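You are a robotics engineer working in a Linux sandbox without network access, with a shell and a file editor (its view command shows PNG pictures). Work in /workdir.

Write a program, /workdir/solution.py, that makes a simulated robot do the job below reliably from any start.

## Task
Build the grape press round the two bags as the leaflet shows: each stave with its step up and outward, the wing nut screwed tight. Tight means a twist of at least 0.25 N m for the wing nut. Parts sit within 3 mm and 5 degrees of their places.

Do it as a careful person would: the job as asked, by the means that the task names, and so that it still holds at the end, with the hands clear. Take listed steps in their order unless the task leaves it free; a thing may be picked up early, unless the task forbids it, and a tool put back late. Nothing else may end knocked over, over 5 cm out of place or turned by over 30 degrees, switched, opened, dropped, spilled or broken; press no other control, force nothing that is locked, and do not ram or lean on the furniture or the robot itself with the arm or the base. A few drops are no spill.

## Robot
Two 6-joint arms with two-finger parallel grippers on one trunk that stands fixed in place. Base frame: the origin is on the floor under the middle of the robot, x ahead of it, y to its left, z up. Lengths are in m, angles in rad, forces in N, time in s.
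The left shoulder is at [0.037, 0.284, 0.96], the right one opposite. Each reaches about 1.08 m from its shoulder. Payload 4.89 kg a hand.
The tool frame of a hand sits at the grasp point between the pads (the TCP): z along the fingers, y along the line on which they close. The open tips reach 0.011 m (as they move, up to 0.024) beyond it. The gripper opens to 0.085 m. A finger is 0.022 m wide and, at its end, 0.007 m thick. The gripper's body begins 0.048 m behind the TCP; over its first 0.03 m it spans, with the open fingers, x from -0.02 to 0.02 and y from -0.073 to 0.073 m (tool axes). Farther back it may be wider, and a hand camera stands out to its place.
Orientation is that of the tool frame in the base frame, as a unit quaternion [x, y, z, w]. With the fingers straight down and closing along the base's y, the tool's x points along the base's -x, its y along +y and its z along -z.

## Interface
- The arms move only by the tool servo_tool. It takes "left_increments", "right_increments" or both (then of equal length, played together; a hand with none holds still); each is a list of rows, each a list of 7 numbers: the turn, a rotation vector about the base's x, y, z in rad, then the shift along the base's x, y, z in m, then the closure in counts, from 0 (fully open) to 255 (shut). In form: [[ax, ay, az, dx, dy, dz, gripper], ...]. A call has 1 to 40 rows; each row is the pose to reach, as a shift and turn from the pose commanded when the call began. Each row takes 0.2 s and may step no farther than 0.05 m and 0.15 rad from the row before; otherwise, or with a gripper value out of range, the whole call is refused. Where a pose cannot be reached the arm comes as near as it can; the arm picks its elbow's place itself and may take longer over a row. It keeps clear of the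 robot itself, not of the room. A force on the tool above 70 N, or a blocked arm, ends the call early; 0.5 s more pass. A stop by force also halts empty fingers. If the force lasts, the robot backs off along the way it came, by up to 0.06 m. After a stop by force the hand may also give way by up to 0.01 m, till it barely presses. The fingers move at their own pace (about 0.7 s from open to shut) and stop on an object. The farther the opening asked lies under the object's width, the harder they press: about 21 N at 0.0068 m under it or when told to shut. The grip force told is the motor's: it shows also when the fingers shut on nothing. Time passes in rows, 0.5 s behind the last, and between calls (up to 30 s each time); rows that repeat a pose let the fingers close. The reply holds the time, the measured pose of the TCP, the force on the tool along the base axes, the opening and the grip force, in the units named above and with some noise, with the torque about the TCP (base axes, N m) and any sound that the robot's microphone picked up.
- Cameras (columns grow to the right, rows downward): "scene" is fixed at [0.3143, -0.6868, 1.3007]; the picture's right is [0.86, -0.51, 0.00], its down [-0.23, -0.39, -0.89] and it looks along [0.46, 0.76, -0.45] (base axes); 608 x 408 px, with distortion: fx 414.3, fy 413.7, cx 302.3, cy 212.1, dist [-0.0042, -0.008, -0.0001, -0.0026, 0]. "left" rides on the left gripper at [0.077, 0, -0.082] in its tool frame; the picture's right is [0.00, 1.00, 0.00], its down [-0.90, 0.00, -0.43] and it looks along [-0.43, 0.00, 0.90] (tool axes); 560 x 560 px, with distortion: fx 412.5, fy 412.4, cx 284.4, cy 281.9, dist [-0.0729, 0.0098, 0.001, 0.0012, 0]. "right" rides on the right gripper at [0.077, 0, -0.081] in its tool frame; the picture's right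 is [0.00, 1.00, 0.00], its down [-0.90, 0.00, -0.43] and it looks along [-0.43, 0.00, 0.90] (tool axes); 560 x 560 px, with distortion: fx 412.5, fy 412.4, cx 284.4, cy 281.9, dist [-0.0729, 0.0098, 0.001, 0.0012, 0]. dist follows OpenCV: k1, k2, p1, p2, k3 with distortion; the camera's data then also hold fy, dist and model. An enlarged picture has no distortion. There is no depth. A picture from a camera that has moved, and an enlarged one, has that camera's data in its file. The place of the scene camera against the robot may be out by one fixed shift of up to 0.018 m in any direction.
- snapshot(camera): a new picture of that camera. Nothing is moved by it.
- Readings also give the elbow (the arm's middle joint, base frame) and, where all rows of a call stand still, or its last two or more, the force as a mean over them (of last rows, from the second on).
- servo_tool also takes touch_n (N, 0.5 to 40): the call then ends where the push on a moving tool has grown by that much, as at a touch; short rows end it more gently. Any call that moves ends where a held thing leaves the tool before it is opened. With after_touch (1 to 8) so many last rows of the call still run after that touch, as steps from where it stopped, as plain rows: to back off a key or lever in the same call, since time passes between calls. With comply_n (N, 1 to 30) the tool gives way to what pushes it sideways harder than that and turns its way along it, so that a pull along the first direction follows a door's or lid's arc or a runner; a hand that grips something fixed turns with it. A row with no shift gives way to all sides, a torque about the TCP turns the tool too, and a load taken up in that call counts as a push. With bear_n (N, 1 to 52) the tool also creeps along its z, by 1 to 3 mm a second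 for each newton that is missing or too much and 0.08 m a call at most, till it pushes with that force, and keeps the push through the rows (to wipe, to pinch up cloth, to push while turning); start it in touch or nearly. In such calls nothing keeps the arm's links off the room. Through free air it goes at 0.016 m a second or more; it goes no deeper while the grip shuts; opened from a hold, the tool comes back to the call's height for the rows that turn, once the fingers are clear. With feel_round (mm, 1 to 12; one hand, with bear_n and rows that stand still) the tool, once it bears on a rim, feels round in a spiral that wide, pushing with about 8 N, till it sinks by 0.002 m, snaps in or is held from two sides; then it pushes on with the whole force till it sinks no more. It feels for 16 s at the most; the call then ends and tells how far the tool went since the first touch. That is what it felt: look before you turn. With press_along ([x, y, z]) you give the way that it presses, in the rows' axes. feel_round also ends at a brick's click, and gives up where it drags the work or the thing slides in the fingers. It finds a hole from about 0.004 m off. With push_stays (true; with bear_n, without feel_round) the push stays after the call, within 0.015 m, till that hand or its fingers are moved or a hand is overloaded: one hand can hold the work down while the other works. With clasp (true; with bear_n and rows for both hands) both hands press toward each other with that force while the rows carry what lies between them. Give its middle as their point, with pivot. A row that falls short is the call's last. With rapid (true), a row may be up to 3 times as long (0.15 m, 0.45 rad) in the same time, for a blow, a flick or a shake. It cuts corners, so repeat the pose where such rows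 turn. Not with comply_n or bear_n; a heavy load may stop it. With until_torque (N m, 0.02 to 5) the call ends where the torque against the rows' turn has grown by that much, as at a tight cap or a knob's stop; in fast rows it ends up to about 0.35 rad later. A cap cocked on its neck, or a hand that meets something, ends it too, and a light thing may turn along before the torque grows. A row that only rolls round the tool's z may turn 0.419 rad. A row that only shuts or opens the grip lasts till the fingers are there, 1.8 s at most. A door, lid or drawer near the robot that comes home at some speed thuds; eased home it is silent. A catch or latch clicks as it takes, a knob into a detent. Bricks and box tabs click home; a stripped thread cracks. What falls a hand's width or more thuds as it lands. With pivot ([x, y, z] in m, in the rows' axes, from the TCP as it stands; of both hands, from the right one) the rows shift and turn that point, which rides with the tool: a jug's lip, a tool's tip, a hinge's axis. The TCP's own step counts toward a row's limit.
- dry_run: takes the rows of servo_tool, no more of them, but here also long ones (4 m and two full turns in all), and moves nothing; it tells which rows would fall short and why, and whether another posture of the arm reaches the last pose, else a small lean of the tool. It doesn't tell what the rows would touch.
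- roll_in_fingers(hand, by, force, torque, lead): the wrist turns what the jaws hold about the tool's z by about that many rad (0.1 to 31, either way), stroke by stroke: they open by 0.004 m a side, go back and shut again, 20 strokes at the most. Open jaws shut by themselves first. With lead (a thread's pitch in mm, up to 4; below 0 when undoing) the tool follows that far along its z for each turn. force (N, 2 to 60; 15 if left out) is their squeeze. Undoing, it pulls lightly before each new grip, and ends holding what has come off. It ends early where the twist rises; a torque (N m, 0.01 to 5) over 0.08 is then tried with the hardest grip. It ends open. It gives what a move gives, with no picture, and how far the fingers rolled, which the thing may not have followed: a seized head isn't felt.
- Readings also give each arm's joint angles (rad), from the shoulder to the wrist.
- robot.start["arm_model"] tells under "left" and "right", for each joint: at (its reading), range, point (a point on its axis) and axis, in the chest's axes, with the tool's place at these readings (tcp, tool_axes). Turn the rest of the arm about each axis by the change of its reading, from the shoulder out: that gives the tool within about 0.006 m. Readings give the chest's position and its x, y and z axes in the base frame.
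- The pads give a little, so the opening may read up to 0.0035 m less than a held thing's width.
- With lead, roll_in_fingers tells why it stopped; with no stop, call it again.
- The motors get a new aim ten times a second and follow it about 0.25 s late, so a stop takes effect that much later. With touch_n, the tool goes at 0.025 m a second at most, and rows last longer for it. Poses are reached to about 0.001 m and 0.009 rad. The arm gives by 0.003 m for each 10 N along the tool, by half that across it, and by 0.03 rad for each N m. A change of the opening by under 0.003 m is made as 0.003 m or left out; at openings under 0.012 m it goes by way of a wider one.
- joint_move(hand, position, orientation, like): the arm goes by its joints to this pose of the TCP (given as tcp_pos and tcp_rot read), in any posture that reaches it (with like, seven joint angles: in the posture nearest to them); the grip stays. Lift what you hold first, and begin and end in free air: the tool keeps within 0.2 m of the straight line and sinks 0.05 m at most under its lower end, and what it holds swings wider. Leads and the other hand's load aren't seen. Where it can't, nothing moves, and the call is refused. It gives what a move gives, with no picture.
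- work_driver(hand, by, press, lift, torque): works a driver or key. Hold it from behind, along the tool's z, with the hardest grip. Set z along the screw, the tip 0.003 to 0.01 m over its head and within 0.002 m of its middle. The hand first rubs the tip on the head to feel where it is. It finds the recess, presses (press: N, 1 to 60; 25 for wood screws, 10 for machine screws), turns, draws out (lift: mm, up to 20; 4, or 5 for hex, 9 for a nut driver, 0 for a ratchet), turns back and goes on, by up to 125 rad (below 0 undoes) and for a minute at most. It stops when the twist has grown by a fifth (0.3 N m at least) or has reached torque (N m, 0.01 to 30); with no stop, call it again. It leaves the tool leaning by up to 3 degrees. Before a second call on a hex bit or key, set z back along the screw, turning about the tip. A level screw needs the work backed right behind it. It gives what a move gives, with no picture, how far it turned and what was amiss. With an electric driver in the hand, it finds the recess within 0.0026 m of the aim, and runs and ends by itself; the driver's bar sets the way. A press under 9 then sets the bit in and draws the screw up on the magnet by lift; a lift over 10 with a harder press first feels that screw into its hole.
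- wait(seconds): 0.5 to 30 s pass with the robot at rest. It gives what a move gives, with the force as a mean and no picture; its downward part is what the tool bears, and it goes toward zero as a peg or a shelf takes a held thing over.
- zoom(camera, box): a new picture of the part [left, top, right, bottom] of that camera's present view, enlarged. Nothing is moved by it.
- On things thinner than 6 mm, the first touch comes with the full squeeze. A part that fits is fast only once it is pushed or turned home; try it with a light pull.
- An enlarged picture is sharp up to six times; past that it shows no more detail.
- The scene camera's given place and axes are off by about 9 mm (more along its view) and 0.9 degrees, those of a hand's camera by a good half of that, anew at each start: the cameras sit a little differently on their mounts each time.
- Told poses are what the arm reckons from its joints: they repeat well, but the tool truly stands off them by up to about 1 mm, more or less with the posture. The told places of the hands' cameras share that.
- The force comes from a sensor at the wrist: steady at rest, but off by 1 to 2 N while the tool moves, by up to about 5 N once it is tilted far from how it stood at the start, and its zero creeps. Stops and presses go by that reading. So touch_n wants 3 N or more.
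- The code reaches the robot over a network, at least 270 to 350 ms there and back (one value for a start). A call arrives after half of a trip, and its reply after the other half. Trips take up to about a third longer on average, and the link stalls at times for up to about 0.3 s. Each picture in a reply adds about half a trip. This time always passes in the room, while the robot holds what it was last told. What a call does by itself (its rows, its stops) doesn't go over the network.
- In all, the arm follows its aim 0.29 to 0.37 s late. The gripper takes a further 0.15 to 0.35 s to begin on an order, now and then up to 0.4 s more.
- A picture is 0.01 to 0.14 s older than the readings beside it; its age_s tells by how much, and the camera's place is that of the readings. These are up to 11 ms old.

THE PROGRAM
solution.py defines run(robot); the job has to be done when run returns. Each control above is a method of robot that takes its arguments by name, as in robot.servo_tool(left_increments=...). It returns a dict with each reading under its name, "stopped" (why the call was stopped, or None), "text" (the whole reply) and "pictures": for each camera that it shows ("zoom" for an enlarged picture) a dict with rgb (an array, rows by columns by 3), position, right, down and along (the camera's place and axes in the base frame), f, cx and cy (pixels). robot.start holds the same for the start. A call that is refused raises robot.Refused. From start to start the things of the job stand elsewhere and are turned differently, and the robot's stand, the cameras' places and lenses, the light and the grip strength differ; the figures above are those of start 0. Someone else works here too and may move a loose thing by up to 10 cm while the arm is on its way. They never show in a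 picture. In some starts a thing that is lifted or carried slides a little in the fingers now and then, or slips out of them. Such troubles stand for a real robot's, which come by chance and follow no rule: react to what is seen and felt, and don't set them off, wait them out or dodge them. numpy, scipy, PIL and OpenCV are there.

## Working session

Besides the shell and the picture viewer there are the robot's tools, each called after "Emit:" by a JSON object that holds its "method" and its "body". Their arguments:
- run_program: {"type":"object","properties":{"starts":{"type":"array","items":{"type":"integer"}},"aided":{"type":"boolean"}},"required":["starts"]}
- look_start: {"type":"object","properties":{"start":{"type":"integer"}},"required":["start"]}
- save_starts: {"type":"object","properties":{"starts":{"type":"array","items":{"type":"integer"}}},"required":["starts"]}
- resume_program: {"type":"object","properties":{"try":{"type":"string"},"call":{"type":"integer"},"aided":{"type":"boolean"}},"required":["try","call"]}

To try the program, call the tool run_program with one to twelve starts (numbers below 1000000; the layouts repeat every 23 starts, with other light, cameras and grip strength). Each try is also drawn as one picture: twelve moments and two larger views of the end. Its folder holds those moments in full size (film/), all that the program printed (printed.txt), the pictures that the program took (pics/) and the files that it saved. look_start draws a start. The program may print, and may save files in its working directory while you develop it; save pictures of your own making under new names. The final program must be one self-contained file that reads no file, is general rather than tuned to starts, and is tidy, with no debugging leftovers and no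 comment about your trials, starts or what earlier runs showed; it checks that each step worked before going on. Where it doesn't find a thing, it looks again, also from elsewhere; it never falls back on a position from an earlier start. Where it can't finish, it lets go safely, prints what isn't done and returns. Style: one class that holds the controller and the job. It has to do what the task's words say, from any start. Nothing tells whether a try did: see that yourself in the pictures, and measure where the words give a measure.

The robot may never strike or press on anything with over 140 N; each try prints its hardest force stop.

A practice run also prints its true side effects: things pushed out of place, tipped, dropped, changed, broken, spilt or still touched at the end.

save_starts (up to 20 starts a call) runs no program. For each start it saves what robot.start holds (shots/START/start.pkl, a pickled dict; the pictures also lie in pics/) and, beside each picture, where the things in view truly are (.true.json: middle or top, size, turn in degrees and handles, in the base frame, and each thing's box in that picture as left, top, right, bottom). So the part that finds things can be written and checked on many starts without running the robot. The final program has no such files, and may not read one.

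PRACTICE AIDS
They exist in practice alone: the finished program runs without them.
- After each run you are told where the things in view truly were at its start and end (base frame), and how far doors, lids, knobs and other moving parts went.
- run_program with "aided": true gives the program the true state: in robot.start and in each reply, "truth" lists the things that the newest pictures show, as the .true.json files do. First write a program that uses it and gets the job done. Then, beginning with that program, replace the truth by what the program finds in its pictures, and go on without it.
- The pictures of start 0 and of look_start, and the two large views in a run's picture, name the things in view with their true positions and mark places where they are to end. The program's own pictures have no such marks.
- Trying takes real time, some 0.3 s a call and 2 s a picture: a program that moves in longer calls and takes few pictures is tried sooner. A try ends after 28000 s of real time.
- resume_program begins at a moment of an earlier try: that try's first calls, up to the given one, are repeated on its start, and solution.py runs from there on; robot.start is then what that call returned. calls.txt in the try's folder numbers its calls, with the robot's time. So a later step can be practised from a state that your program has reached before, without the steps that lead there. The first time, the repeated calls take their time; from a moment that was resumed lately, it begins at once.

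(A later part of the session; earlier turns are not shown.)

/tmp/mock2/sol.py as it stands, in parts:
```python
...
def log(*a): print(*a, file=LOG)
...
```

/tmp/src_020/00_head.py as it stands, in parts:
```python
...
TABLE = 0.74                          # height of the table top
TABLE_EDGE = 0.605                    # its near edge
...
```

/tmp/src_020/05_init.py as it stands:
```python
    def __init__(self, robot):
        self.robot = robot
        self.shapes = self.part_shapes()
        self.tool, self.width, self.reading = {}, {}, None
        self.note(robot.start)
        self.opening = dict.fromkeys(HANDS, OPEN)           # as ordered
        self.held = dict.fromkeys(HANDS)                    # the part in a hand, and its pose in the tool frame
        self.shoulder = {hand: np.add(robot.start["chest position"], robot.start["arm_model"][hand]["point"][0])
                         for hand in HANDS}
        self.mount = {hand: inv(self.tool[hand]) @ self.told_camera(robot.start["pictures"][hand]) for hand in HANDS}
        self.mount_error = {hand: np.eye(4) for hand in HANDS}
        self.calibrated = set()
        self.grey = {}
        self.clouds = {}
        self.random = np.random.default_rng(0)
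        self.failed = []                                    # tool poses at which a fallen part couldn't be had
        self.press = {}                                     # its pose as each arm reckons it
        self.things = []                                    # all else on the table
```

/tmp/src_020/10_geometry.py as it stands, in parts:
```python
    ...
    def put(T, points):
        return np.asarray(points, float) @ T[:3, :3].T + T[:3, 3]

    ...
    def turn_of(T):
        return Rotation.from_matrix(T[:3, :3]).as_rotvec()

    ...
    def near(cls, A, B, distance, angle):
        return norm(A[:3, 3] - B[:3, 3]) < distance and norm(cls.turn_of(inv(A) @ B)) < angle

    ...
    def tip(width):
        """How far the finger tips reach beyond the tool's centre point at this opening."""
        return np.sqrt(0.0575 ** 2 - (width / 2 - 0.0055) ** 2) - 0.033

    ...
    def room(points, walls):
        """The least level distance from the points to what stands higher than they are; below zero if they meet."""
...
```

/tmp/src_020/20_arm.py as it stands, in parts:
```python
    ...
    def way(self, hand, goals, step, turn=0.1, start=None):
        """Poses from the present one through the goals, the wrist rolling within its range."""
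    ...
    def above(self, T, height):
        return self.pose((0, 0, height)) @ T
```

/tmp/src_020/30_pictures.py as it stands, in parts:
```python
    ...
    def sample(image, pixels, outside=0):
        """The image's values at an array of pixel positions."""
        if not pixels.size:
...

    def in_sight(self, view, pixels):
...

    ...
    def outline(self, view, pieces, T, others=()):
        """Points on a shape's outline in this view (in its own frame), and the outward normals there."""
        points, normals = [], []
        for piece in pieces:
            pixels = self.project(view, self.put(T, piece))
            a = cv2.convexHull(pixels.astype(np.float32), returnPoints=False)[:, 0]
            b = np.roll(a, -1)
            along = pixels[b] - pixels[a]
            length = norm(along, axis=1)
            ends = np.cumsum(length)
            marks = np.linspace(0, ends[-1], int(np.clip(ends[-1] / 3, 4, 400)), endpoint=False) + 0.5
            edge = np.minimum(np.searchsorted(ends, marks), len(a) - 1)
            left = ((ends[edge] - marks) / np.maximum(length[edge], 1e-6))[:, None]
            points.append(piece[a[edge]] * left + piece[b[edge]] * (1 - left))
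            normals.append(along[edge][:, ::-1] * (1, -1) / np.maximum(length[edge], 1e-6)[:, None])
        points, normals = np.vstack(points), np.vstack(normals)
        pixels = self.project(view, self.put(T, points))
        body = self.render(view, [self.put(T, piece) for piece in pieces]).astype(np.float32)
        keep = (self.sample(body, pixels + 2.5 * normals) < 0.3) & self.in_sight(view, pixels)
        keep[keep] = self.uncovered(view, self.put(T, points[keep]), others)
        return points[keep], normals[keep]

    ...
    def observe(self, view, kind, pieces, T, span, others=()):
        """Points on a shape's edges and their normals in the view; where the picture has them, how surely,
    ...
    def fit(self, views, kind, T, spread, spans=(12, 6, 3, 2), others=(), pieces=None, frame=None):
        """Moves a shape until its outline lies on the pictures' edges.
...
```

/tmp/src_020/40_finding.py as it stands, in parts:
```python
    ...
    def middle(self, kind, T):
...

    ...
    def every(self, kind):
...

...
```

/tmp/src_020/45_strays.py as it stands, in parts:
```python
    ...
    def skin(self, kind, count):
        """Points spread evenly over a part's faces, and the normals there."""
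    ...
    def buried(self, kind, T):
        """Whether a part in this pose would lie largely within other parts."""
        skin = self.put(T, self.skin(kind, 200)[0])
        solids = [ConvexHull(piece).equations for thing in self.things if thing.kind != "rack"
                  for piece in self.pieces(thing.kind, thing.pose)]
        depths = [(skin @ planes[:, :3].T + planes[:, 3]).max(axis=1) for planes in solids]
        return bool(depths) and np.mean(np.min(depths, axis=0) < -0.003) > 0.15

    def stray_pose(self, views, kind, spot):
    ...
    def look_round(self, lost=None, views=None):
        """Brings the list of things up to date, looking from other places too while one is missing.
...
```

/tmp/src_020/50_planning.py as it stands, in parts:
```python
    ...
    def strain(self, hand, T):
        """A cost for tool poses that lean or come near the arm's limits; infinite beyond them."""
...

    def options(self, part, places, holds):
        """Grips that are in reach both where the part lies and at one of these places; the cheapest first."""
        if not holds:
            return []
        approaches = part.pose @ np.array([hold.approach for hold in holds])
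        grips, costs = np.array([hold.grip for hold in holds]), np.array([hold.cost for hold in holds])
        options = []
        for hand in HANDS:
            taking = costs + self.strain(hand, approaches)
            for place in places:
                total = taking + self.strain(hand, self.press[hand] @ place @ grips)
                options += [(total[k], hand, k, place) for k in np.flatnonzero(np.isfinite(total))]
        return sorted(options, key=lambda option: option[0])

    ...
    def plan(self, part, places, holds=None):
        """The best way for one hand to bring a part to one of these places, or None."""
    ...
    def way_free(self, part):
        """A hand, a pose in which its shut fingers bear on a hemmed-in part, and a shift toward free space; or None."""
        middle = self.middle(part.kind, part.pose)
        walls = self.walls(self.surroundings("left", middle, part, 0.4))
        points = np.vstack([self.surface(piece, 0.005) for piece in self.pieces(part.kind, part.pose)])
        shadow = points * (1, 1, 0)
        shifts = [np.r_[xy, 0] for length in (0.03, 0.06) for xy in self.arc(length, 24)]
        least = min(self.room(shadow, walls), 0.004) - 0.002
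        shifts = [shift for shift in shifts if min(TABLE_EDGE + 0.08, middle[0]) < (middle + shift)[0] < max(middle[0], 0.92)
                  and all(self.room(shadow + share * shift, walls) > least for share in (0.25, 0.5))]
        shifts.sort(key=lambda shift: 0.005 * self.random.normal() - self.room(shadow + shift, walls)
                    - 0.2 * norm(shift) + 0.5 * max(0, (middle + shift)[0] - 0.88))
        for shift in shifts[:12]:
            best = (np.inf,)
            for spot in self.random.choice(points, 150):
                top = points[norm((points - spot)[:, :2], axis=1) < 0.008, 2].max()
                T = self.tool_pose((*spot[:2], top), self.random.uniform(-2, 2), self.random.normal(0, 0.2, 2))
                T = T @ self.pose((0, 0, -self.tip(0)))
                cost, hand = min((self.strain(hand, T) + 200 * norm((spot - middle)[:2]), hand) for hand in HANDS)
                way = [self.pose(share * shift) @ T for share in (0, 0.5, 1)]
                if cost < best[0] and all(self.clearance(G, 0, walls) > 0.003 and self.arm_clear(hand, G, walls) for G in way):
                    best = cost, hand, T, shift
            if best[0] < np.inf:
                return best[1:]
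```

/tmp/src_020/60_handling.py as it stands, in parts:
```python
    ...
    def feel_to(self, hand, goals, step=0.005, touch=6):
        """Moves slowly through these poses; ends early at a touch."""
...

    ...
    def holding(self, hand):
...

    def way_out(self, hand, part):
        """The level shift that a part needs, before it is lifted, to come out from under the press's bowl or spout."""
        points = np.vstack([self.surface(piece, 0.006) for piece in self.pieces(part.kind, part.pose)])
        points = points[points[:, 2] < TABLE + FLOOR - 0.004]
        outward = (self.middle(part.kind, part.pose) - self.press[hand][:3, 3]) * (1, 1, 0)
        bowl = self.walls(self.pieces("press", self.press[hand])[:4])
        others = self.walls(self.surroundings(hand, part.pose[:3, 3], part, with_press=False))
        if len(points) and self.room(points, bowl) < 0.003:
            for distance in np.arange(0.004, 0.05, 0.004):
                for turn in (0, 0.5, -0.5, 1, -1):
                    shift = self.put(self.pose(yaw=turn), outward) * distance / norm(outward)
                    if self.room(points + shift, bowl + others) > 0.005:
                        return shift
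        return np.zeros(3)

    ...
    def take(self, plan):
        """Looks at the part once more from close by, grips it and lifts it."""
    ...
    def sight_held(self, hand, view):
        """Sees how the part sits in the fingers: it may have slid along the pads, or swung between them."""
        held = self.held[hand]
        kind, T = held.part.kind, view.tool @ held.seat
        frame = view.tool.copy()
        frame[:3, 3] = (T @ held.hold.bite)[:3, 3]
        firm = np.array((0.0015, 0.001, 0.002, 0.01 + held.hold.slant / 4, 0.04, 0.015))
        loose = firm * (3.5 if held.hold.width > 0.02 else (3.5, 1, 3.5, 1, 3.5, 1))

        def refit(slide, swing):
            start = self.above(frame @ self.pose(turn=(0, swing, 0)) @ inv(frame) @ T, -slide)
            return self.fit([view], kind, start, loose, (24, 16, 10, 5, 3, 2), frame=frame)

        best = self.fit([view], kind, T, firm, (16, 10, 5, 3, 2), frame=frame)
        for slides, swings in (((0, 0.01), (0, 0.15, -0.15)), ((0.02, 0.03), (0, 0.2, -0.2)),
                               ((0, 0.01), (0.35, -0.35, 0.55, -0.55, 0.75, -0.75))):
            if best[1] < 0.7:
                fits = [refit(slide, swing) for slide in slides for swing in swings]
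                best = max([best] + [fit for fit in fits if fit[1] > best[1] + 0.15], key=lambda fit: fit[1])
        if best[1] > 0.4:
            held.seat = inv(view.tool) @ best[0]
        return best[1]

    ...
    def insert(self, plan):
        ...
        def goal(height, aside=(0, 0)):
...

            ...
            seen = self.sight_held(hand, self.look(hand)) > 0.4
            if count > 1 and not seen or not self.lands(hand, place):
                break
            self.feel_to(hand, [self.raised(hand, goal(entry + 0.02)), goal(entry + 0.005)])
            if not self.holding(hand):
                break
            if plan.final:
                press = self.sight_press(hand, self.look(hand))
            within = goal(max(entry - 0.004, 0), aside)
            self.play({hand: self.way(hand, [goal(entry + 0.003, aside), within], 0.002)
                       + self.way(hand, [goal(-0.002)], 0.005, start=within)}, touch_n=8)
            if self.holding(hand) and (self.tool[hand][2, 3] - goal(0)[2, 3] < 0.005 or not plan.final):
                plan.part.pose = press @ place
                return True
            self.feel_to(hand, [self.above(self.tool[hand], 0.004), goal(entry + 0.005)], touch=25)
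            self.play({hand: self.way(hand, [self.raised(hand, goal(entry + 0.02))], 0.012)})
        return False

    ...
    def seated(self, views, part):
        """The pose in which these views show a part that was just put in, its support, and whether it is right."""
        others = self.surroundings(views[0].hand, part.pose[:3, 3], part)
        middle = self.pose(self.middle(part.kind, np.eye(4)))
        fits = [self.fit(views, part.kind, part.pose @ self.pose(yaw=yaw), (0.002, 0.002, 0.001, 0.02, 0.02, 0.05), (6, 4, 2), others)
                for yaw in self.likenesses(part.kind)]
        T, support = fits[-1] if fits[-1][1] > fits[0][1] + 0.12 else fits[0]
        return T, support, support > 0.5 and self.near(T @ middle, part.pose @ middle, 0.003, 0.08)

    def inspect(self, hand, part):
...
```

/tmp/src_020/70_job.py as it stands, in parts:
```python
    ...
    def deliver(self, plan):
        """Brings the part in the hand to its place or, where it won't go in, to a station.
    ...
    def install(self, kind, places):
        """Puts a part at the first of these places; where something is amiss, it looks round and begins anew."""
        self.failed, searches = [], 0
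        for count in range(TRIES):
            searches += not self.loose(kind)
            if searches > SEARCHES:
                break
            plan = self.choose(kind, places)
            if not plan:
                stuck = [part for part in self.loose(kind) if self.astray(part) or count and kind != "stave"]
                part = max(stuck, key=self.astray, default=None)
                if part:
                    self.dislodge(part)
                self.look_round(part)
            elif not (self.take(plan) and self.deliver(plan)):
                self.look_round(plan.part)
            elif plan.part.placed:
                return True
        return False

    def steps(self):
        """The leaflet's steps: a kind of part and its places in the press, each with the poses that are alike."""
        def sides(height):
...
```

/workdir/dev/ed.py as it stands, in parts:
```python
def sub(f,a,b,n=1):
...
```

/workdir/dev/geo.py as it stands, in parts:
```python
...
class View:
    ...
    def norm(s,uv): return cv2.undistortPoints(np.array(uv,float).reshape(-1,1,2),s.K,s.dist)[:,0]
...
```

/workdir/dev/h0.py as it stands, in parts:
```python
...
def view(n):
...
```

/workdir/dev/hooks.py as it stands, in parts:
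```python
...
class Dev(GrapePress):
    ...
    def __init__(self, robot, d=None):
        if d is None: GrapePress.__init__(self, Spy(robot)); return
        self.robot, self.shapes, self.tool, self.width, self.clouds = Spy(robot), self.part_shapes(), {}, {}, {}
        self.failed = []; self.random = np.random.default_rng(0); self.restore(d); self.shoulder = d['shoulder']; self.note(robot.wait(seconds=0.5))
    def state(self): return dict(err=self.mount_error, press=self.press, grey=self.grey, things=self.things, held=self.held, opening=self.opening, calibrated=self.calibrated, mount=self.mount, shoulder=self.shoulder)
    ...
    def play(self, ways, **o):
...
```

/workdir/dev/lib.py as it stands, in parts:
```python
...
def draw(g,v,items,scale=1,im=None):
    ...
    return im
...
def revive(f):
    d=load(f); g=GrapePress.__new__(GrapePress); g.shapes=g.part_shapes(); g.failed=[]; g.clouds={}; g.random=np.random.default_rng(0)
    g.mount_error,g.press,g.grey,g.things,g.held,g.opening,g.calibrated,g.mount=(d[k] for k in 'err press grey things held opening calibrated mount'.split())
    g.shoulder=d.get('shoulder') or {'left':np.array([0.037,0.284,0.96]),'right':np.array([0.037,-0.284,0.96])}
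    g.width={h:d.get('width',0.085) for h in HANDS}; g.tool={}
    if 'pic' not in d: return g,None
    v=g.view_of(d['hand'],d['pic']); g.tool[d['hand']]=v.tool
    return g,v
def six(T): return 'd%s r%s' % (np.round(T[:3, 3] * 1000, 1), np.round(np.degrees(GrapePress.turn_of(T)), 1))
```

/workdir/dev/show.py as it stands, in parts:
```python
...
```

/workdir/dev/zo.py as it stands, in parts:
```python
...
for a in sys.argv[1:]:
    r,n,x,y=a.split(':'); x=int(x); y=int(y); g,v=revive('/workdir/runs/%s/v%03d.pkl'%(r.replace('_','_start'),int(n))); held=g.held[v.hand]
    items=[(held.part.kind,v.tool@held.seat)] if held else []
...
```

View /workdir/dev/v.png

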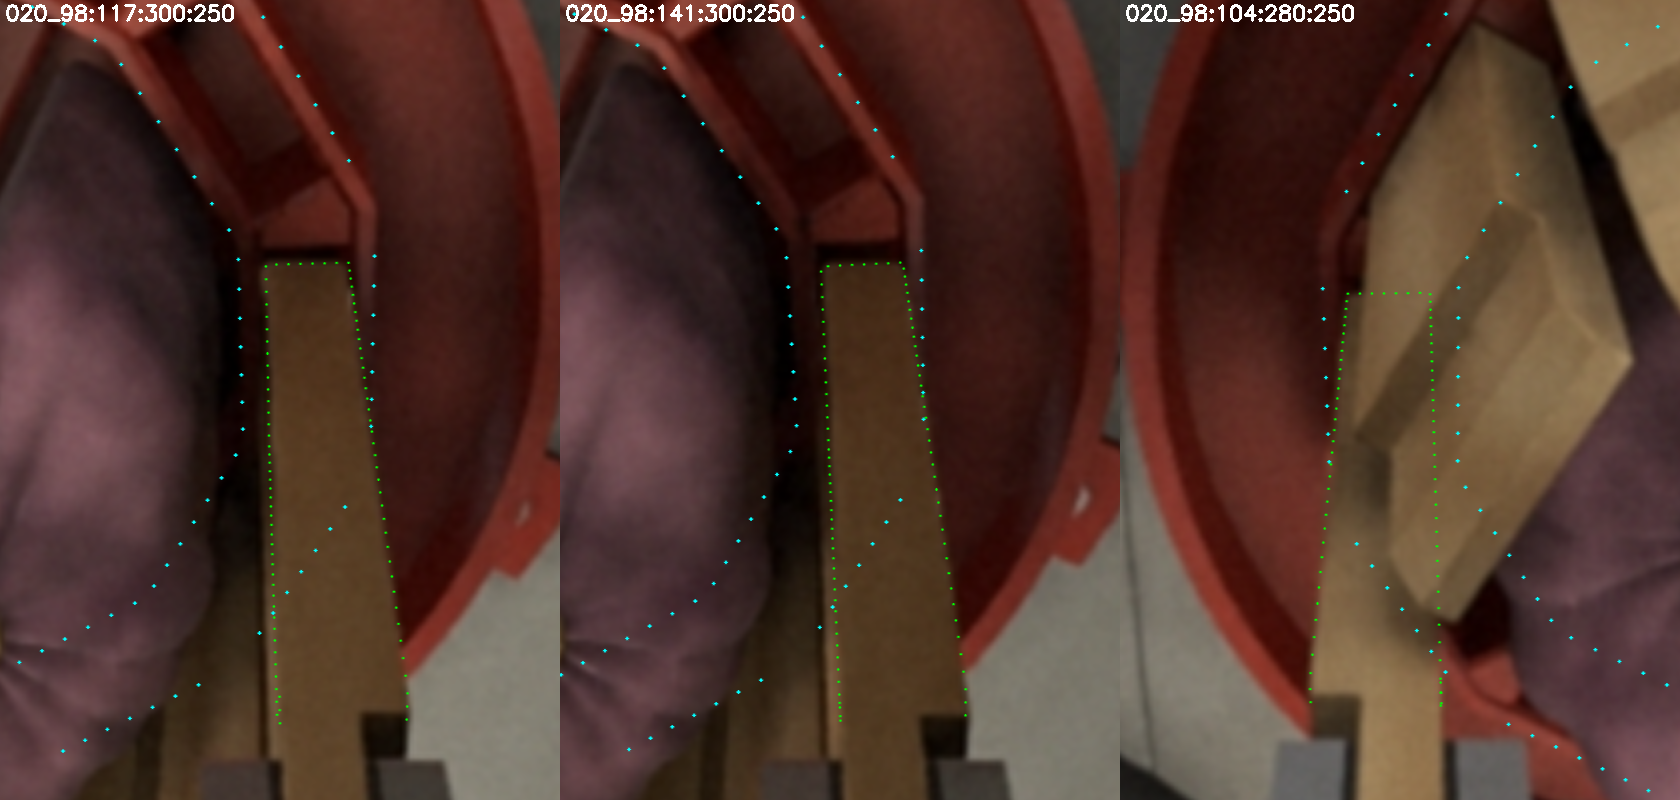

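```bash
cd /workdir/dev; cat > ins.py <<'E'
# insertions: what was seen in the fingers against what was felt
import re,glob,sys,numpy as np,pickle
rows=[]
def nums(s): return [float(x) for x in re.findall(r'-?\d+\.?\d*',s)]
for f in sorted(glob.glob('/workdir/runs/01[5-9]_start*/log.txt')+glob.glob('/workdir/runs/02*_start*/log.txt')):
    kind=None; acc=None; F0=None
    for l in open(f):
        if l.startswith('TAKE'):
            kind=l.split()[2]; acc=np.zeros(6); k=0; final=abs(nums(l.split('to d[')[1])[2])>1 and np.hypot(*nums(l.split('to d[')[1])[:2])<70; bite=nums(l.split('bite')[1])[:3]; cur=None
        elif l.startswith('  held'):
            n=nums(l); acc=acc+n[1:7]; cur=dict(run=f.split('/')[3],kind=kind,v=int(n[0]),acc=acc,sup=n[-1],k=k,final=final,bite=bite); k+=1; rows.append(cur)
        elif "'touch_n': 6" in l and cur: F0=nums(l.split(' F ')[1])[2]
        elif "'touch_n': 8" in l and cur:
            cur['miss']=nums(l.split('miss')[1])[2]; cur['dF']=nums(l.split(' F ')[1])[2]-F0; cur['stop']='stopped' in l
        elif l.startswith('  seated') and cur: cur.setdefault('seat',[]).append((nums(l)[0],'True' in l))
pickle.dump(rows,open('/tmp/ins.pkl','wb'))
S=[r for r in rows if r['kind']=='stave' and r['final'] and 'miss' in r and r['run']!='020_start98']
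print(len(S),'stave insertions')
for lo,hi in ((0,.3),(.3,.6),(.6,1),(1,1.5),(1.5,2),(2,9)):
    s=[r for r in S if lo<=abs(r['acc'][5])<hi]; print('twist',lo,hi,len(s),'blocked',sum(r['miss']>7 for r in s))
for kind in 'bag stave hoop board block nut'.split():
    s=[r for r in rows if r['kind']==kind and r['final'] and r.get('miss',99)<7]
    print(kind,len(s),'dF pct',np.percentile([r['dF'] for r in s if not r['stop']],[0,1,5,25,50,95]).round(1),'stops',sum(r['stop'] for r in s),'miss',np.percentile([r['miss'] for r in s],[0,1,5,50,95]).round(1),
      'seat',np.percentile([r['seat'][0][0] for r in s if 'seat' in r] or [0],[0,1,3,10,50]).round(2))
print('slides')
for r in rows:
    if r['k']==0 and (abs(r['acc'][2])>4 or r['sup']<0.7) : print(r['run'][1:3],r['run'][9:],r['kind'],r['v'],r['acc'].round(0)[[0,2,4]],r['sup'],r.get('miss'),round(r.get('dF',0),1),r.get('stop',''),r.get('seat',[''])[0])
E
python3 ins.py; grep "held v" ../runs/020_start98/log.txt | sed -n '15,17p;23,25p'; awk '/^TAKE #256/,/^TAKE #301/' ../runs/020_start111/log.txt | grep -v rapid| cut -c1-170 | head -24
```

```text
478 stave insertions
twist 0 0.3 399 blocked 23
twist 0.3 0.6 60 blocked 7
twist 0.6 1 18 blocked 7
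twist 1 1.5 1 blocked 0
twist 1.5 2 0 blocked 0
twist 2 9 0 blocked 0
bag 106 dF pct [1.3 1.4 2.  3.3 4.2 5.7] stops 5 miss [0.8 1.  1.1 1.8 2.8] seat [0.85 0.86 0.89 0.9  0.94]
stave 463 dF pct [-0.8 -0.1  0.6  2.1  2.7  4.8] stops 7 miss [-0.6 -0.2  0.4  1.3  2.4] seat [0.   0.52 0.84 0.91 0.98]
hoop 34 dF pct [2.6 2.6 2.7 3.2 4.3 7.1] stops 21 miss [1.  1.  1.2 4.8 5.9] seat [0.42 0.52 0.71 0.75 0.87]
board 91 dF pct [-0.4 -0.4 -0.   1.5  2.3  4.8] stops 1 miss [-0.5  0.   0.3  1.   2.6] seat [0.06 0.1  0.12 0.78 0.92]
block 28 dF pct [0.3 0.5 1.2 2.1 2.8 4. ] stops 2 miss [0.8 0.8 0.9 1.2 1.8] seat [0.74 0.74 0.75 0.76 0.85]
nut 49 dF pct [3.6 3.6 3.7 4.6 4.9 6.1] stops 14 miss [1.3 1.6 2.  2.6 3. ] seat [0. 0. 0. 0. 0.]
slides
15 23 stave 100 [ 0.  0. -0.] 0.69 1.7 2.6 False (1.0, True)
15 25 board 432 [0. 4. 3.] 0.98 1.0 1.2 False (0.81, True)
15 29 board 313 [ 3. -0. -1.] 0.63 41.3 0.1 True 
15 33 bag 56 [-1. -2. -2.] 0.53 5.4 1.2 True 
15 35 stave 153 [-11.  12.   8.] 0.9 9.1 -1.2 True 
15 37 bag 68 [ 0. -0. -2.] 0.67 2.7 5.5 False (0.9, True)
16 1 bag 159 [1. 1. 1.] 0.57 4.9 1.8 True 
16 11 bag 115 [-0.  0.  1.] 0.64 1.8 5.6 False 
16 2 bag 67 [1. 1. 0.] 0.55 2.9 7.1 False 
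16 3 bag 67 [ 0.  0. -1.] 0.56 None 0  
16 3 bag 88 [-0.  0.  0.] 0.67 1.8 2.4 False (0.85, True)
16 3 bag 160 [-0.  0.  3.] 0.68 3.7 7.2 False 
16 6 bag 67 [-1.  0.  2.] 0.65 4.0 3.8 True 
16 6 bag 96 [-1. -0.  3.] 0.66 4.3 3.4 True 
16 6 bag 125 [-1. -1.  3.] 0.64 3.3 7.0 False 
16 8 bag 79 [-1. -2.  0.] 0.66 None 0  
18 47 bag 252 [-1. -0.  2.] 0.51 5.2 2.2 True 
18 49 bag 66 [ 1. -0. -1.] 0.62 2.6 4.8 False 
18 49 bag 167 [ 0. -0. -0.] 0.67 None 0  
18 50 bag 67 [ 1. -2.  1.] 0.53 4.6 3.1 True 
18 52 bag 75 [1. 1. 1.] 0.67 1.0 2.4 False (0.91, True)
18 53 bag 46 [-1.  6. -0.] 0.82 2.2 6.1 False 
18 55 bag 67 [-0. -2. -0.] 0.63 None 0  
18 55 bag 98 [ 1.  0. -1.] 0.62 3.0 7.3 False 
18 56 bag 98 [-0. -3. -4.] 0.67 4.3 2.9 True 
18 58 bag 86 [-6. 19. -0.] 0.92 20.8 1.6 True 
18 62 board 350 [-0. -1.  2.] 0.68 None 0  
19 72 hoop 201 [-4.  8.  4.] 0.94 None 0  
19 85 stave 101 [0. 0. 0.] 0.27 None 0  
19 88 hoop 213 [-0.  1.  0.] 0.54 2.3 4.3 False (0.92, True)
20 102 bag 66 [-0. -1. -4.] 0.63 3.8 7.0 False 
20 102 board 284 [0. 6. 5.] 0.9 1.0 2.6 False (0.9, True)
20 108 hoop 245 [-2.  2. -1.] 0.68 1.0 3.1 False (0.86, True)
20 110 stave 99 [-0.  1.  0.] 0.69 1.4 3.0 False (0.96, True)
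20 110 stave 111 [ 1. 29. -6.] 0.84 -0.0 -0.8 False (0.29, False)
20 110 stave 164 [ 3. 26. -7.] 0.8 -0.1 0.4 False (0.51, True)
20 110 stave 212 [ 2. 27. -7.] 0.74 0.6 0.5 False (0.53, True)
20 96 stave 81 [ 3. 24. -8.] 0.89 -0.1 0.3 False (0.04, False)
20 96 stave 143 [ 4. 25. -8.] 0.83 -0.3 0.2 False (0.0, False)
20 96 stave 194 [ 2. 27. -8.] 0.87 -0.6 -0.1 False (0.02, False)
  held v164 d[ 0.6 -0.4 -1.8] r[0.9 0.1 1.9] origin [ 0.7 -1.4 -1.8] support 0.96
  held v175 d[-0.5 -0.4  2. ] r[-0.5 -0.3 -1.7] origin [-0.9  0.   2.1] support 0.97
  held v181 d[-0.   0.2  0.5] r[ 0.1  0.5 -0.8] origin [ 0.8 -0.2  0.4] support 0.92
  held v217 d[-0.  0.  0.] r[ 0.   0.6 -0.1] origin [ 0.9 -0.1 -0.1] support 0.92
  held v224 d[ 0.5 -0.4 -1.9] r[0.8 0.3 1.9] origin [ 0.8 -1.3 -1.9] support 0.94
  held v235 d[-0.1 -0.5  2.3] r[-0.5 -0.1 -1.4] origin [-0.3  0.1  2.3] support 0.91
TAKE #256 board [ 837. -412.] right cost 3.7 bite [20. -0. 21.] lean 0 slant 0 to d[  0.   0. 102.] r[  0.   0. 180.]
  #259 650.1s r {'touch_n': 6} z32.5 miss [-0.4 -0.6 -0. ] [0.1 0.1 0. ] F [-0.2  0.1  1.9] T [-1. -3.  2.] w80.0 
  #260 652.4s r  z32.8  F [-0.2  0.3  1.5] T [-5. -5.  2.] w60.0 
  #261 654.9s r  z87.9 miss [-0.1 -0.1  0.1] [0. 0. 0.] F [-0.3  0.3 -0.5] T [-5. -4. -4.] w60.0 
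  took True moved d[ 0.5 -1.1  0. ] r[-0.  -0.   0.5] support 0.90
  #263 659.8s r  z252.6 miss [ 0.2 -0.1 -0.4] [0.2 0.  0.2] F [0.3 0.8 0.5] T [-10.   2.   0.] w85.3 
FOUND #270 {'rack': 2, 'board': 2, 'block': 1, 'bag': 2, 'hoop': 1, 'nut': 1, 'stave': 12} kept 21121112
NOTE stray board [273, 275, 277, 279, 281] 0.98 [ 844. -432.   14.] [  -0.   -0. -100.]
TAKE #281 board [ 843. -404.] right cost 14.9 bite [31. -0.  6.] lean 46 slant 0 to d[ -89.8 -212.9   51.5] r[69.9 41.4 51.2]
  took False moved d[0.6 5.4 0. ] r[-0.  -0.  -4.9] support 0.38
FOUND #290 {'rack': 2, 'board': 2, 'block': 1, 'bag': 2, 'hoop': 1, 'nut': 1, 'stave': 12} kept 21121112
NOTE stray board [293, 295, 297, 299, 301] 0.99 [ 844. -433.   14.] [  -0.   -0. -100.]
TAKE #301 board [ 843. -404.] right cost 14.9 bite [31.  0.  6.] lean 46 slant 0 to d[ -89.8 -212.9   51.5] r[69.9 41.4 51.2]
```

```bash
cd /workdir/dev; cat > sh2.py <<'E'
from lib import *
ims=[]
for a in sys.argv[1:]:
    r,n=a.split(':'); g,v=revive('/workdir/runs/%s/v%03d.pkl'%(r.replace('_','_start'),int(n))); held=g.held[v.hand]
    kind,T=held.part.kind,v.tool@held.seat; frame=v.tool.copy(); frame[:3,3]=(T@held.hold.bite)[:3,3]
    firm=np.array((0.0015, 0.001, 0.002, 0.01, 0.04, 0.015))
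    B,s=g.fit([v],kind,T,firm,(16,10,5,3,2),frame=frame); print(a,six(inv(frame)@B@inv(T)@frame),'%.2f'%s)
    im=draw(g,v,[(kind,B)],4)
    _,P,N,Q,trust,_=g.observe(v,kind,g.shapes[kind],B,2)
    for u,t in zip(Q,trust): cv2.circle(im,tuple(np.round(((u+0.5)*4-0.5)*16).astype(int)),24,(255,0,0) if t>0.25 else (0,0,255),-1,cv2.LINE_AA,4)
    x,y=285,330
    im=im[4*(y-130):4*(y+120),4*(x-50):4*(x+50)].copy(); cv2.putText(im,a,(5,20),0,0.7,(255,255,255),2); ims.append(im)
cv2.imwrite('/workdir/dev/v.png',np.hstack(ims))
E
rm -f v.png; python3 sh2.py 020_96:81 020_96:143 020_110:111 020_110:212
```

```text
020_96:81 d[-0.7 -1.   0.9] r[-0.3 -0.3  0.1] 0.66
020_96:143 d[-0.6 -1.2  1.1] r[-0.3 -0.1  0.5] 0.61
020_110:111 d[-0.4  1.1  0.8] r[ 0.2 -0.1  0.2] 0.57
020_110:212 d[-0.4  1.1  1.1] r[0.2 0.  0.3] 0.57
```

View /workdir/dev/v.png

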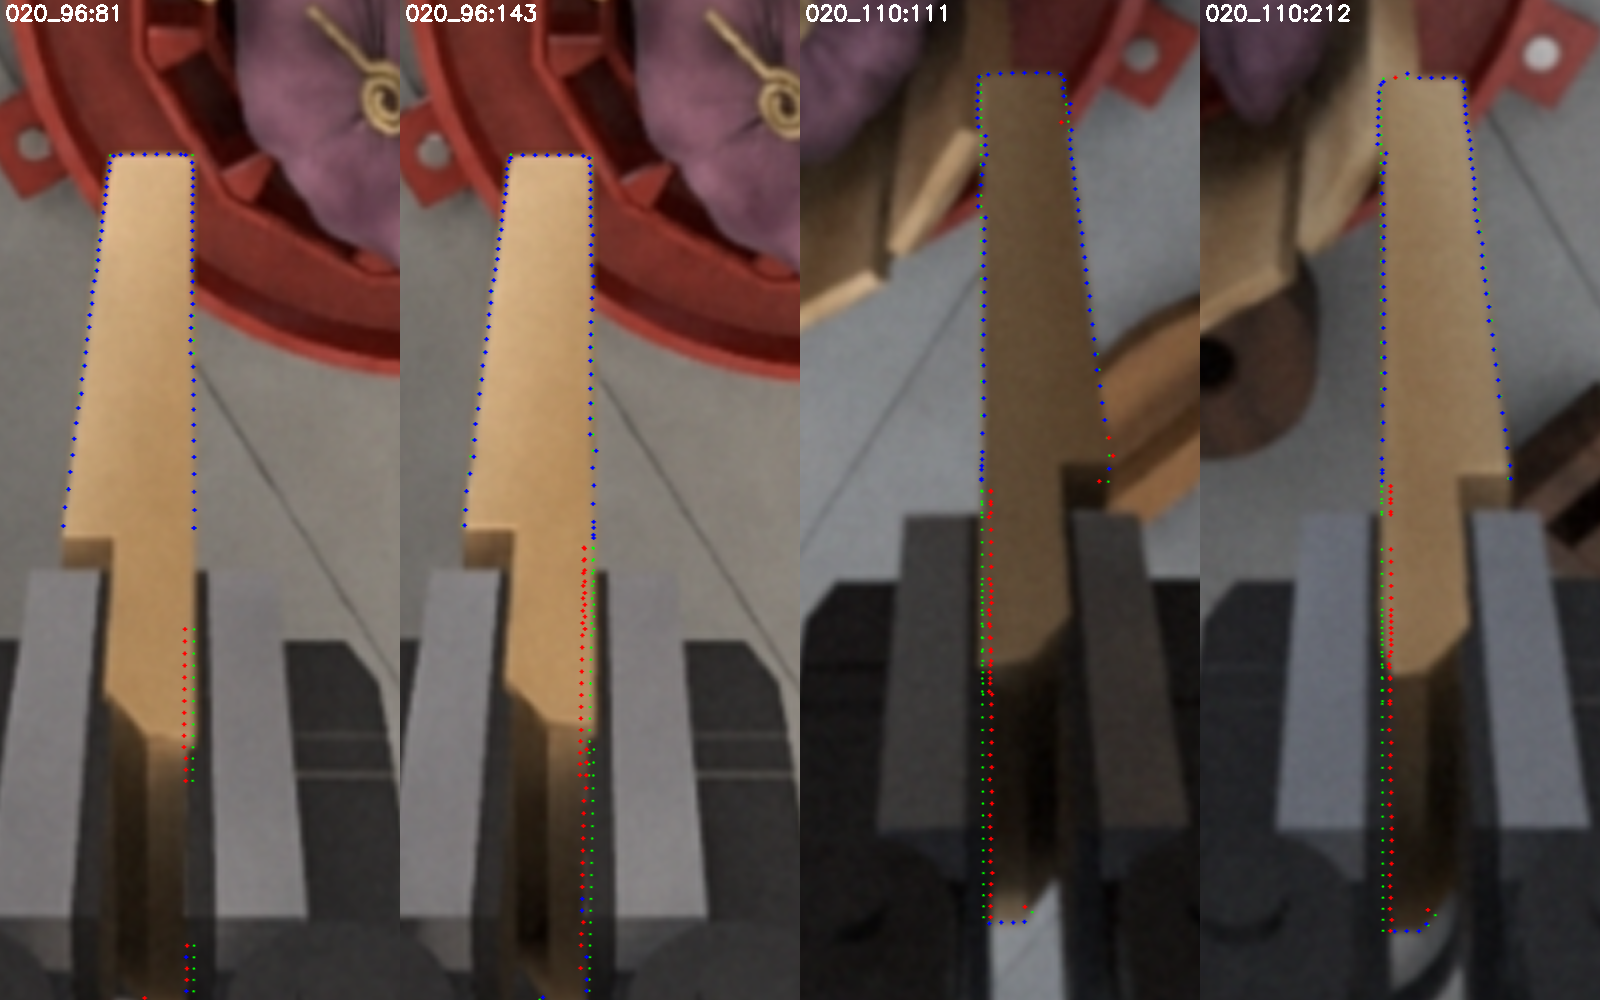

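```bash
cd /workdir/dev; rm -f v.png; ls ../runs/020_start111/v28*; OMP_NUM_THREADS=1 python3 show.py 020_111 283 283p; cp v.png v1.png; OMP_NUM_THREADS=1 python3 show.py 020_96 441 445; python3 -c "
import cv2,numpy as np
a,b=cv2.imread('v1.png'),cv2.imread('v.png'); cv2.imwrite('v.png',np.vstack([a,b]))"; awk '/^TAKE #282/,/^NOTE drag #449/' ../runs/020_start96/log.txt | grep -v "rapid" | cut -c1-150 | grep -v "^  #" | cut -c1-140 | awk 'NR<4 || /NOTE|FOUND/'
```

```text
../runs/020_start111/v281.pkl
../runs/020_start111/v283.pkl
../runs/020_start111/v286.pkl
../runs/020_start111/v287.pkl
../runs/020_start111/v289.pkl
TAKE #282 stave [1018.   72.] left cost 62.5 bite [-0.  0. 96.] lean 10 slant 0 to d[142.3 189.8   5. ] r[ 36.  -84.7  36. ]
  took True moved d[-0.  -0.5 -0.1] r[-0.3  0.  -0. ] support 0.92
  held v290 d[ 0.  -0.9  0.5] r[-0.  -1.1  0.4] origin [-0.3 -0.2  2.3] support 0.99
NOTE drag #414 stave [921.  62.  14.] [-21.  21.]
FOUND #427 {'rack': 2, 'board': 1, 'block': 1, 'bag': 2, 'hoop': 1, 'nut': 1, 'stave': 11} kept 21121111
NOTE stray board [430, 432, 434, 436, 438] 0.91 [876.  -3.  14.] [   0.   -0. -100.]
NOTE stray stave [441, 443, 445, 447, 449] 0.94 [915.  65.  14.] [-98.  -0. -21.]
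NOTE drag #449 stave [915.  65.  14.] [-21.  21.]
```

View /workdir/dev/v.png

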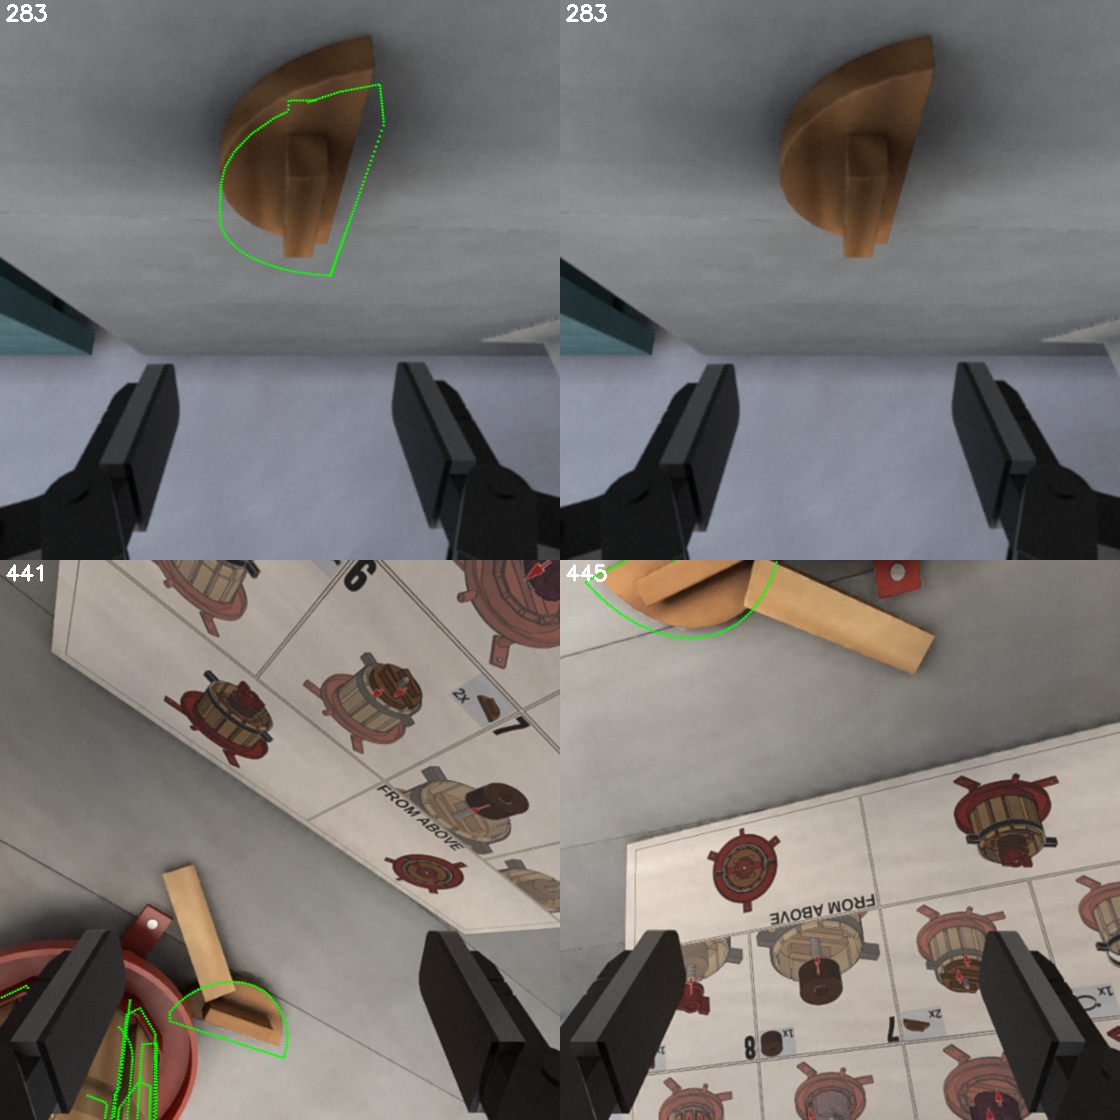

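```bash
cd /workdir/dev; cat > e1.py <<'E'
from ed import *
sub('30_pictures.py',"""        keep = (self.sample(body, pixels + 2.5 * normals) < 0.3) & self.in_sight(view, pixels)
""","""        keep = self.sample(body, pixels + 2.5 * normals) < 0.3
        keep &= self.in_sight(view, pixels + 3.5 * normals) & self.in_sight(view, pixels - 3.5 * normals)
""")
sub('45_strays.py','''        """Whether a part in this pose would lie largely within other parts."""''','''        """Whether a part in this pose would reach into the table, or lie largely within other parts."""''')
sub('45_strays.py',"""        return bool(depths) and np.mean(np.min(depths, axis=0) < -0.003) > 0.15
""","""        within = bool(depths) and np.mean(np.min(depths, axis=0) < -0.003) > 0.15
        return within or skin[:, 2].min() < TABLE - 0.005
""")
sub('60_handling.py',"""        firm = np.array((0.0015, 0.001, 0.002, 0.01 + held.hold.slant / 4, 0.04, 0.015))
""","""        firm = np.array((0.0015, 0.001, 0.002, 0.01 + held.hold.slant / 4, 0.04, 0.001 if kind == "stave" else 0.015))
""")
sub('60_handling.py',"""        def refit(slide, swing):
            start = self.above(frame @ self.pose(turn=(0, swing, 0)) @ inv(frame) @ T, -slide)
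            return self.fit([view], kind, start, loose, (24, 16, 10, 5, 3, 2), frame=frame)
""","""        def refit(slide, swing):
            start = self.above(frame @ self.pose(turn=(0, swing, 0)) @ inv(frame) @ T, -slide)
            pose, support = self.fit([view], kind, start, loose, (24, 16, 10, 5, 3, 2), frame=frame)
            x, _, z = self.put(inv(view.tool) @ pose, self.skin(kind, 2000)[0]).T
            between_pads = (abs(x) < 0.011) & (z < self.tip(self.width[hand]) - 0.004)
            return pose, support * between_pads.any()
""")
sub('60_handling.py',"""            within = goal(max(entry - 0.004, 0), aside)
            self.play({hand: self.way(hand, [goal(entry + 0.003, aside), within], 0.002)
                       + self.way(hand, [goal(-0.002)], 0.005, start=within)}, touch_n=8)
            if self.holding(hand) and (self.tool[hand][2, 3] - goal(0)[2, 3] < 0.005 or not plan.final):
""","""            within, hanging = goal(max(entry - 0.004, 0), aside), self.upthrust(hand)
            stopped = self.play({hand: self.way(hand, [goal(entry + 0.003, aside), within], 0.002)
                                 + self.way(hand, [goal(-0.002)], 0.005, start=within)}, touch_n=8)
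            if not stopped and self.upthrust(hand) < hanging + 1.2:
                self.feel_to(hand, [goal(-0.03)], 0.0015, touch=4)
            if self.holding(hand) and (abs(self.tool[hand][2, 3] - goal(0)[2, 3]) < 0.005 or not plan.final):
""")
sub('60_handling.py',"""    def way_out(self, hand, part):""","""    def upthrust(self, hand):
        return self.reading[hand + "_wrist_force"][2]

    def way_out(self, hand, part):""")
sub('60_handling.py',"""        return T, support, support > 0.5 and self.near(T @ middle, part.pose @ middle, 0.003, 0.08)
""","""        seen = support > (0.7 if len(views) == 1 else 0.55)
        return T, support, seen and self.near(T @ middle, part.pose @ middle, 0.003, 0.08)
""")
sub('50_planning.py',"""        least = min(self.room(shadow, walls), 0.004) - 0.002
        shifts = [shift for shift in shifts if min(TABLE_EDGE + 0.08, middle[0]) < (middle + shift)[0] < max(middle[0], 0.92)
                  and all(self.room(shadow + share * shift, walls) > least for share in (0.25, 0.5))]
""","""        gaps = [(wall, min(self.room(shadow, [wall]), 0.004) - 0.002) for wall in walls]
        shifts = [shift for shift in shifts if min(TABLE_EDGE + 0.08, middle[0]) < (middle + shift)[0] < max(middle[0], 0.95)
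                  and all(self.room(shadow + share * shift, [wall]) > gap for wall, gap in gaps for share in (0.25, 0.5))]
""")
sub('50_planning.py',"""            taking = costs + self.strain(hand, approaches)
""","""            taking = costs + self.strain(hand, approaches) + [self.misgiving(hand, hold) for hold in holds]
""")
sub('50_planning.py',"""    def options(self, part, places, holds):""",'''    def misgiving(self, hand, hold):
        """A cost for a grip like those that have more than once failed to get this part in."""
        alike = sum(plan.hand == hand and self.near(plan.hold.grip, hold.grip, 0.02, 0.6) for plan in self.futile)
        return 4 * max(0, alike - 1)

    def options(self, part, places, holds):''')
sub('05_init.py',"""        self.press = {} ""","""        self.futile = []                                    # plans that came to nothing at the present step
        self.press = {} """)
sub('70_job.py',"""        self.failed, searches = [], 0
""","""        self.failed, self.futile, searches = [], [], 0
""")
sub('70_job.py',"""            elif not (self.take(plan) and self.deliver(plan)):
                self.look_round(plan.part)
            elif plan.part.placed:
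                return True
""","""            elif not (self.take(plan) and self.deliver(plan)):
                self.futile.append(plan)
                self.look_round(plan.part)
            elif plan.part.placed:
                return True
            elif plan.final:
                self.futile.append(plan)
""")
E
PYTHONPATH=. python3 e1.py; sed -i 's/g.failed=\[\];/g.failed=[]; g.futile=[];/' lib.py; sed -i 's/self.failed = \[\]; self.random/self.failed = []; self.futile = []; self.random/' hooks.py; grep -n "failed" *.py | grep -v "^e[0-9]\|^lib\|^hooks" | cut -c1-140 | head
cat > reg.py <<'E'
# repeats the looks at held and seated parts of earlier runs with the present code
from lib import *
import re
def nums(s): return [float(x) for x in re.findall(r'-?\d+\.?\d*',s)]
out=[]
for f in sorted(sum((glob.glob('/workdir/runs/0%s*/log.txt'%a) for a in sys.argv[2:]),[])):
    d=os.path.dirname(f); n=None; seen=0
    for l in open(f):
        m=re.match(r'  #(\d+)',l)
        if m: n=int(m[1])
        if l.startswith('TAKE'): k=0; kind=l.split()[2]; place=l
        if l.startswith('  held') and k==0 and seen<34:
            k+=1; seen+=1; N=nums(l); g,v=revive(d+'/v%03d.pkl'%N[0]); h=g.held[v.hand]; B=h.seat@h.hold.bite; old=h.seat; s=g.sight_held(v.hand,v); F=g.pose(B[:3,3]); D=inv(F)@h.seat@inv(old)@F
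            out.append(('held',d[-11:],kind,int(N[0]),N[-1],s,np.array(N[1:7]),np.r_[D[:3,3]*1000,np.degrees(g.turn_of(D))]))
        if l.startswith('  seated'):
            prev=out[-1][0]=='seat' and out[-1][3]>n-12 and not out[-1][6] and not out[-1][8]
            ns_=[n-7,n-5,n-3,n-1,n+1] if prev else [n+1]
            if not all(os.path.exists(d+'/v%03d.pkl'%x) for x in ns_): continue
            gv=[revive(d+'/v%03d.pkl'%x) for x in ns_]; g=gv[0][0]; vs=[v for _,v in gv]
            P=nums(place.split('to d[')[1]); want=g.press[vs[0].hand]@g.pose(np.array(P[:3])/1000,turn=np.radians(P[3:6]))
            part=min(g.every(kind),key=lambda t:norm(t.pose-want))
            T,s,ok=g.seated(vs,part); out.append(('seat',d[-11:],kind,n,nums(l)[0],s,'True' in l,ok,prev))
pickle.dump(out,open('/tmp/reg%s.pkl'%sys.argv[1],'wb'))
E
(OMP_NUM_THREADS=1 python3 reg.py a 20 > /tmp/ra.txt 2>&1 &); OMP_NUM_THREADS=1 timeout 570 python3 reg.py b 19 15 2>&1 | tail -5; cat /tmp/ra.txt; ls -la /tmp/reg*.pkl
```

```text
t_drop.py:18:            if not g.install(kind, places[k:]): print('failed', kind, k); g.withdraw(); return
t_fall.py:24:                log('NOTE FAILED', kind, k); print('failed', kind, k); ok = False; g.wanted = False
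t_tip.py:38:            log('NOTE FAILED', kind, k); print('failed', kind, k); COUNT[kind] = min(COUNT[kind], len(g.every(kind)))
-rw-r--r-- 1 agent agent  63206 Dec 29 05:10 /tmp/rega.pkl
-rw-r--r-- 1 agent agent 122836 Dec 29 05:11 /tmp/regb.pkl
```

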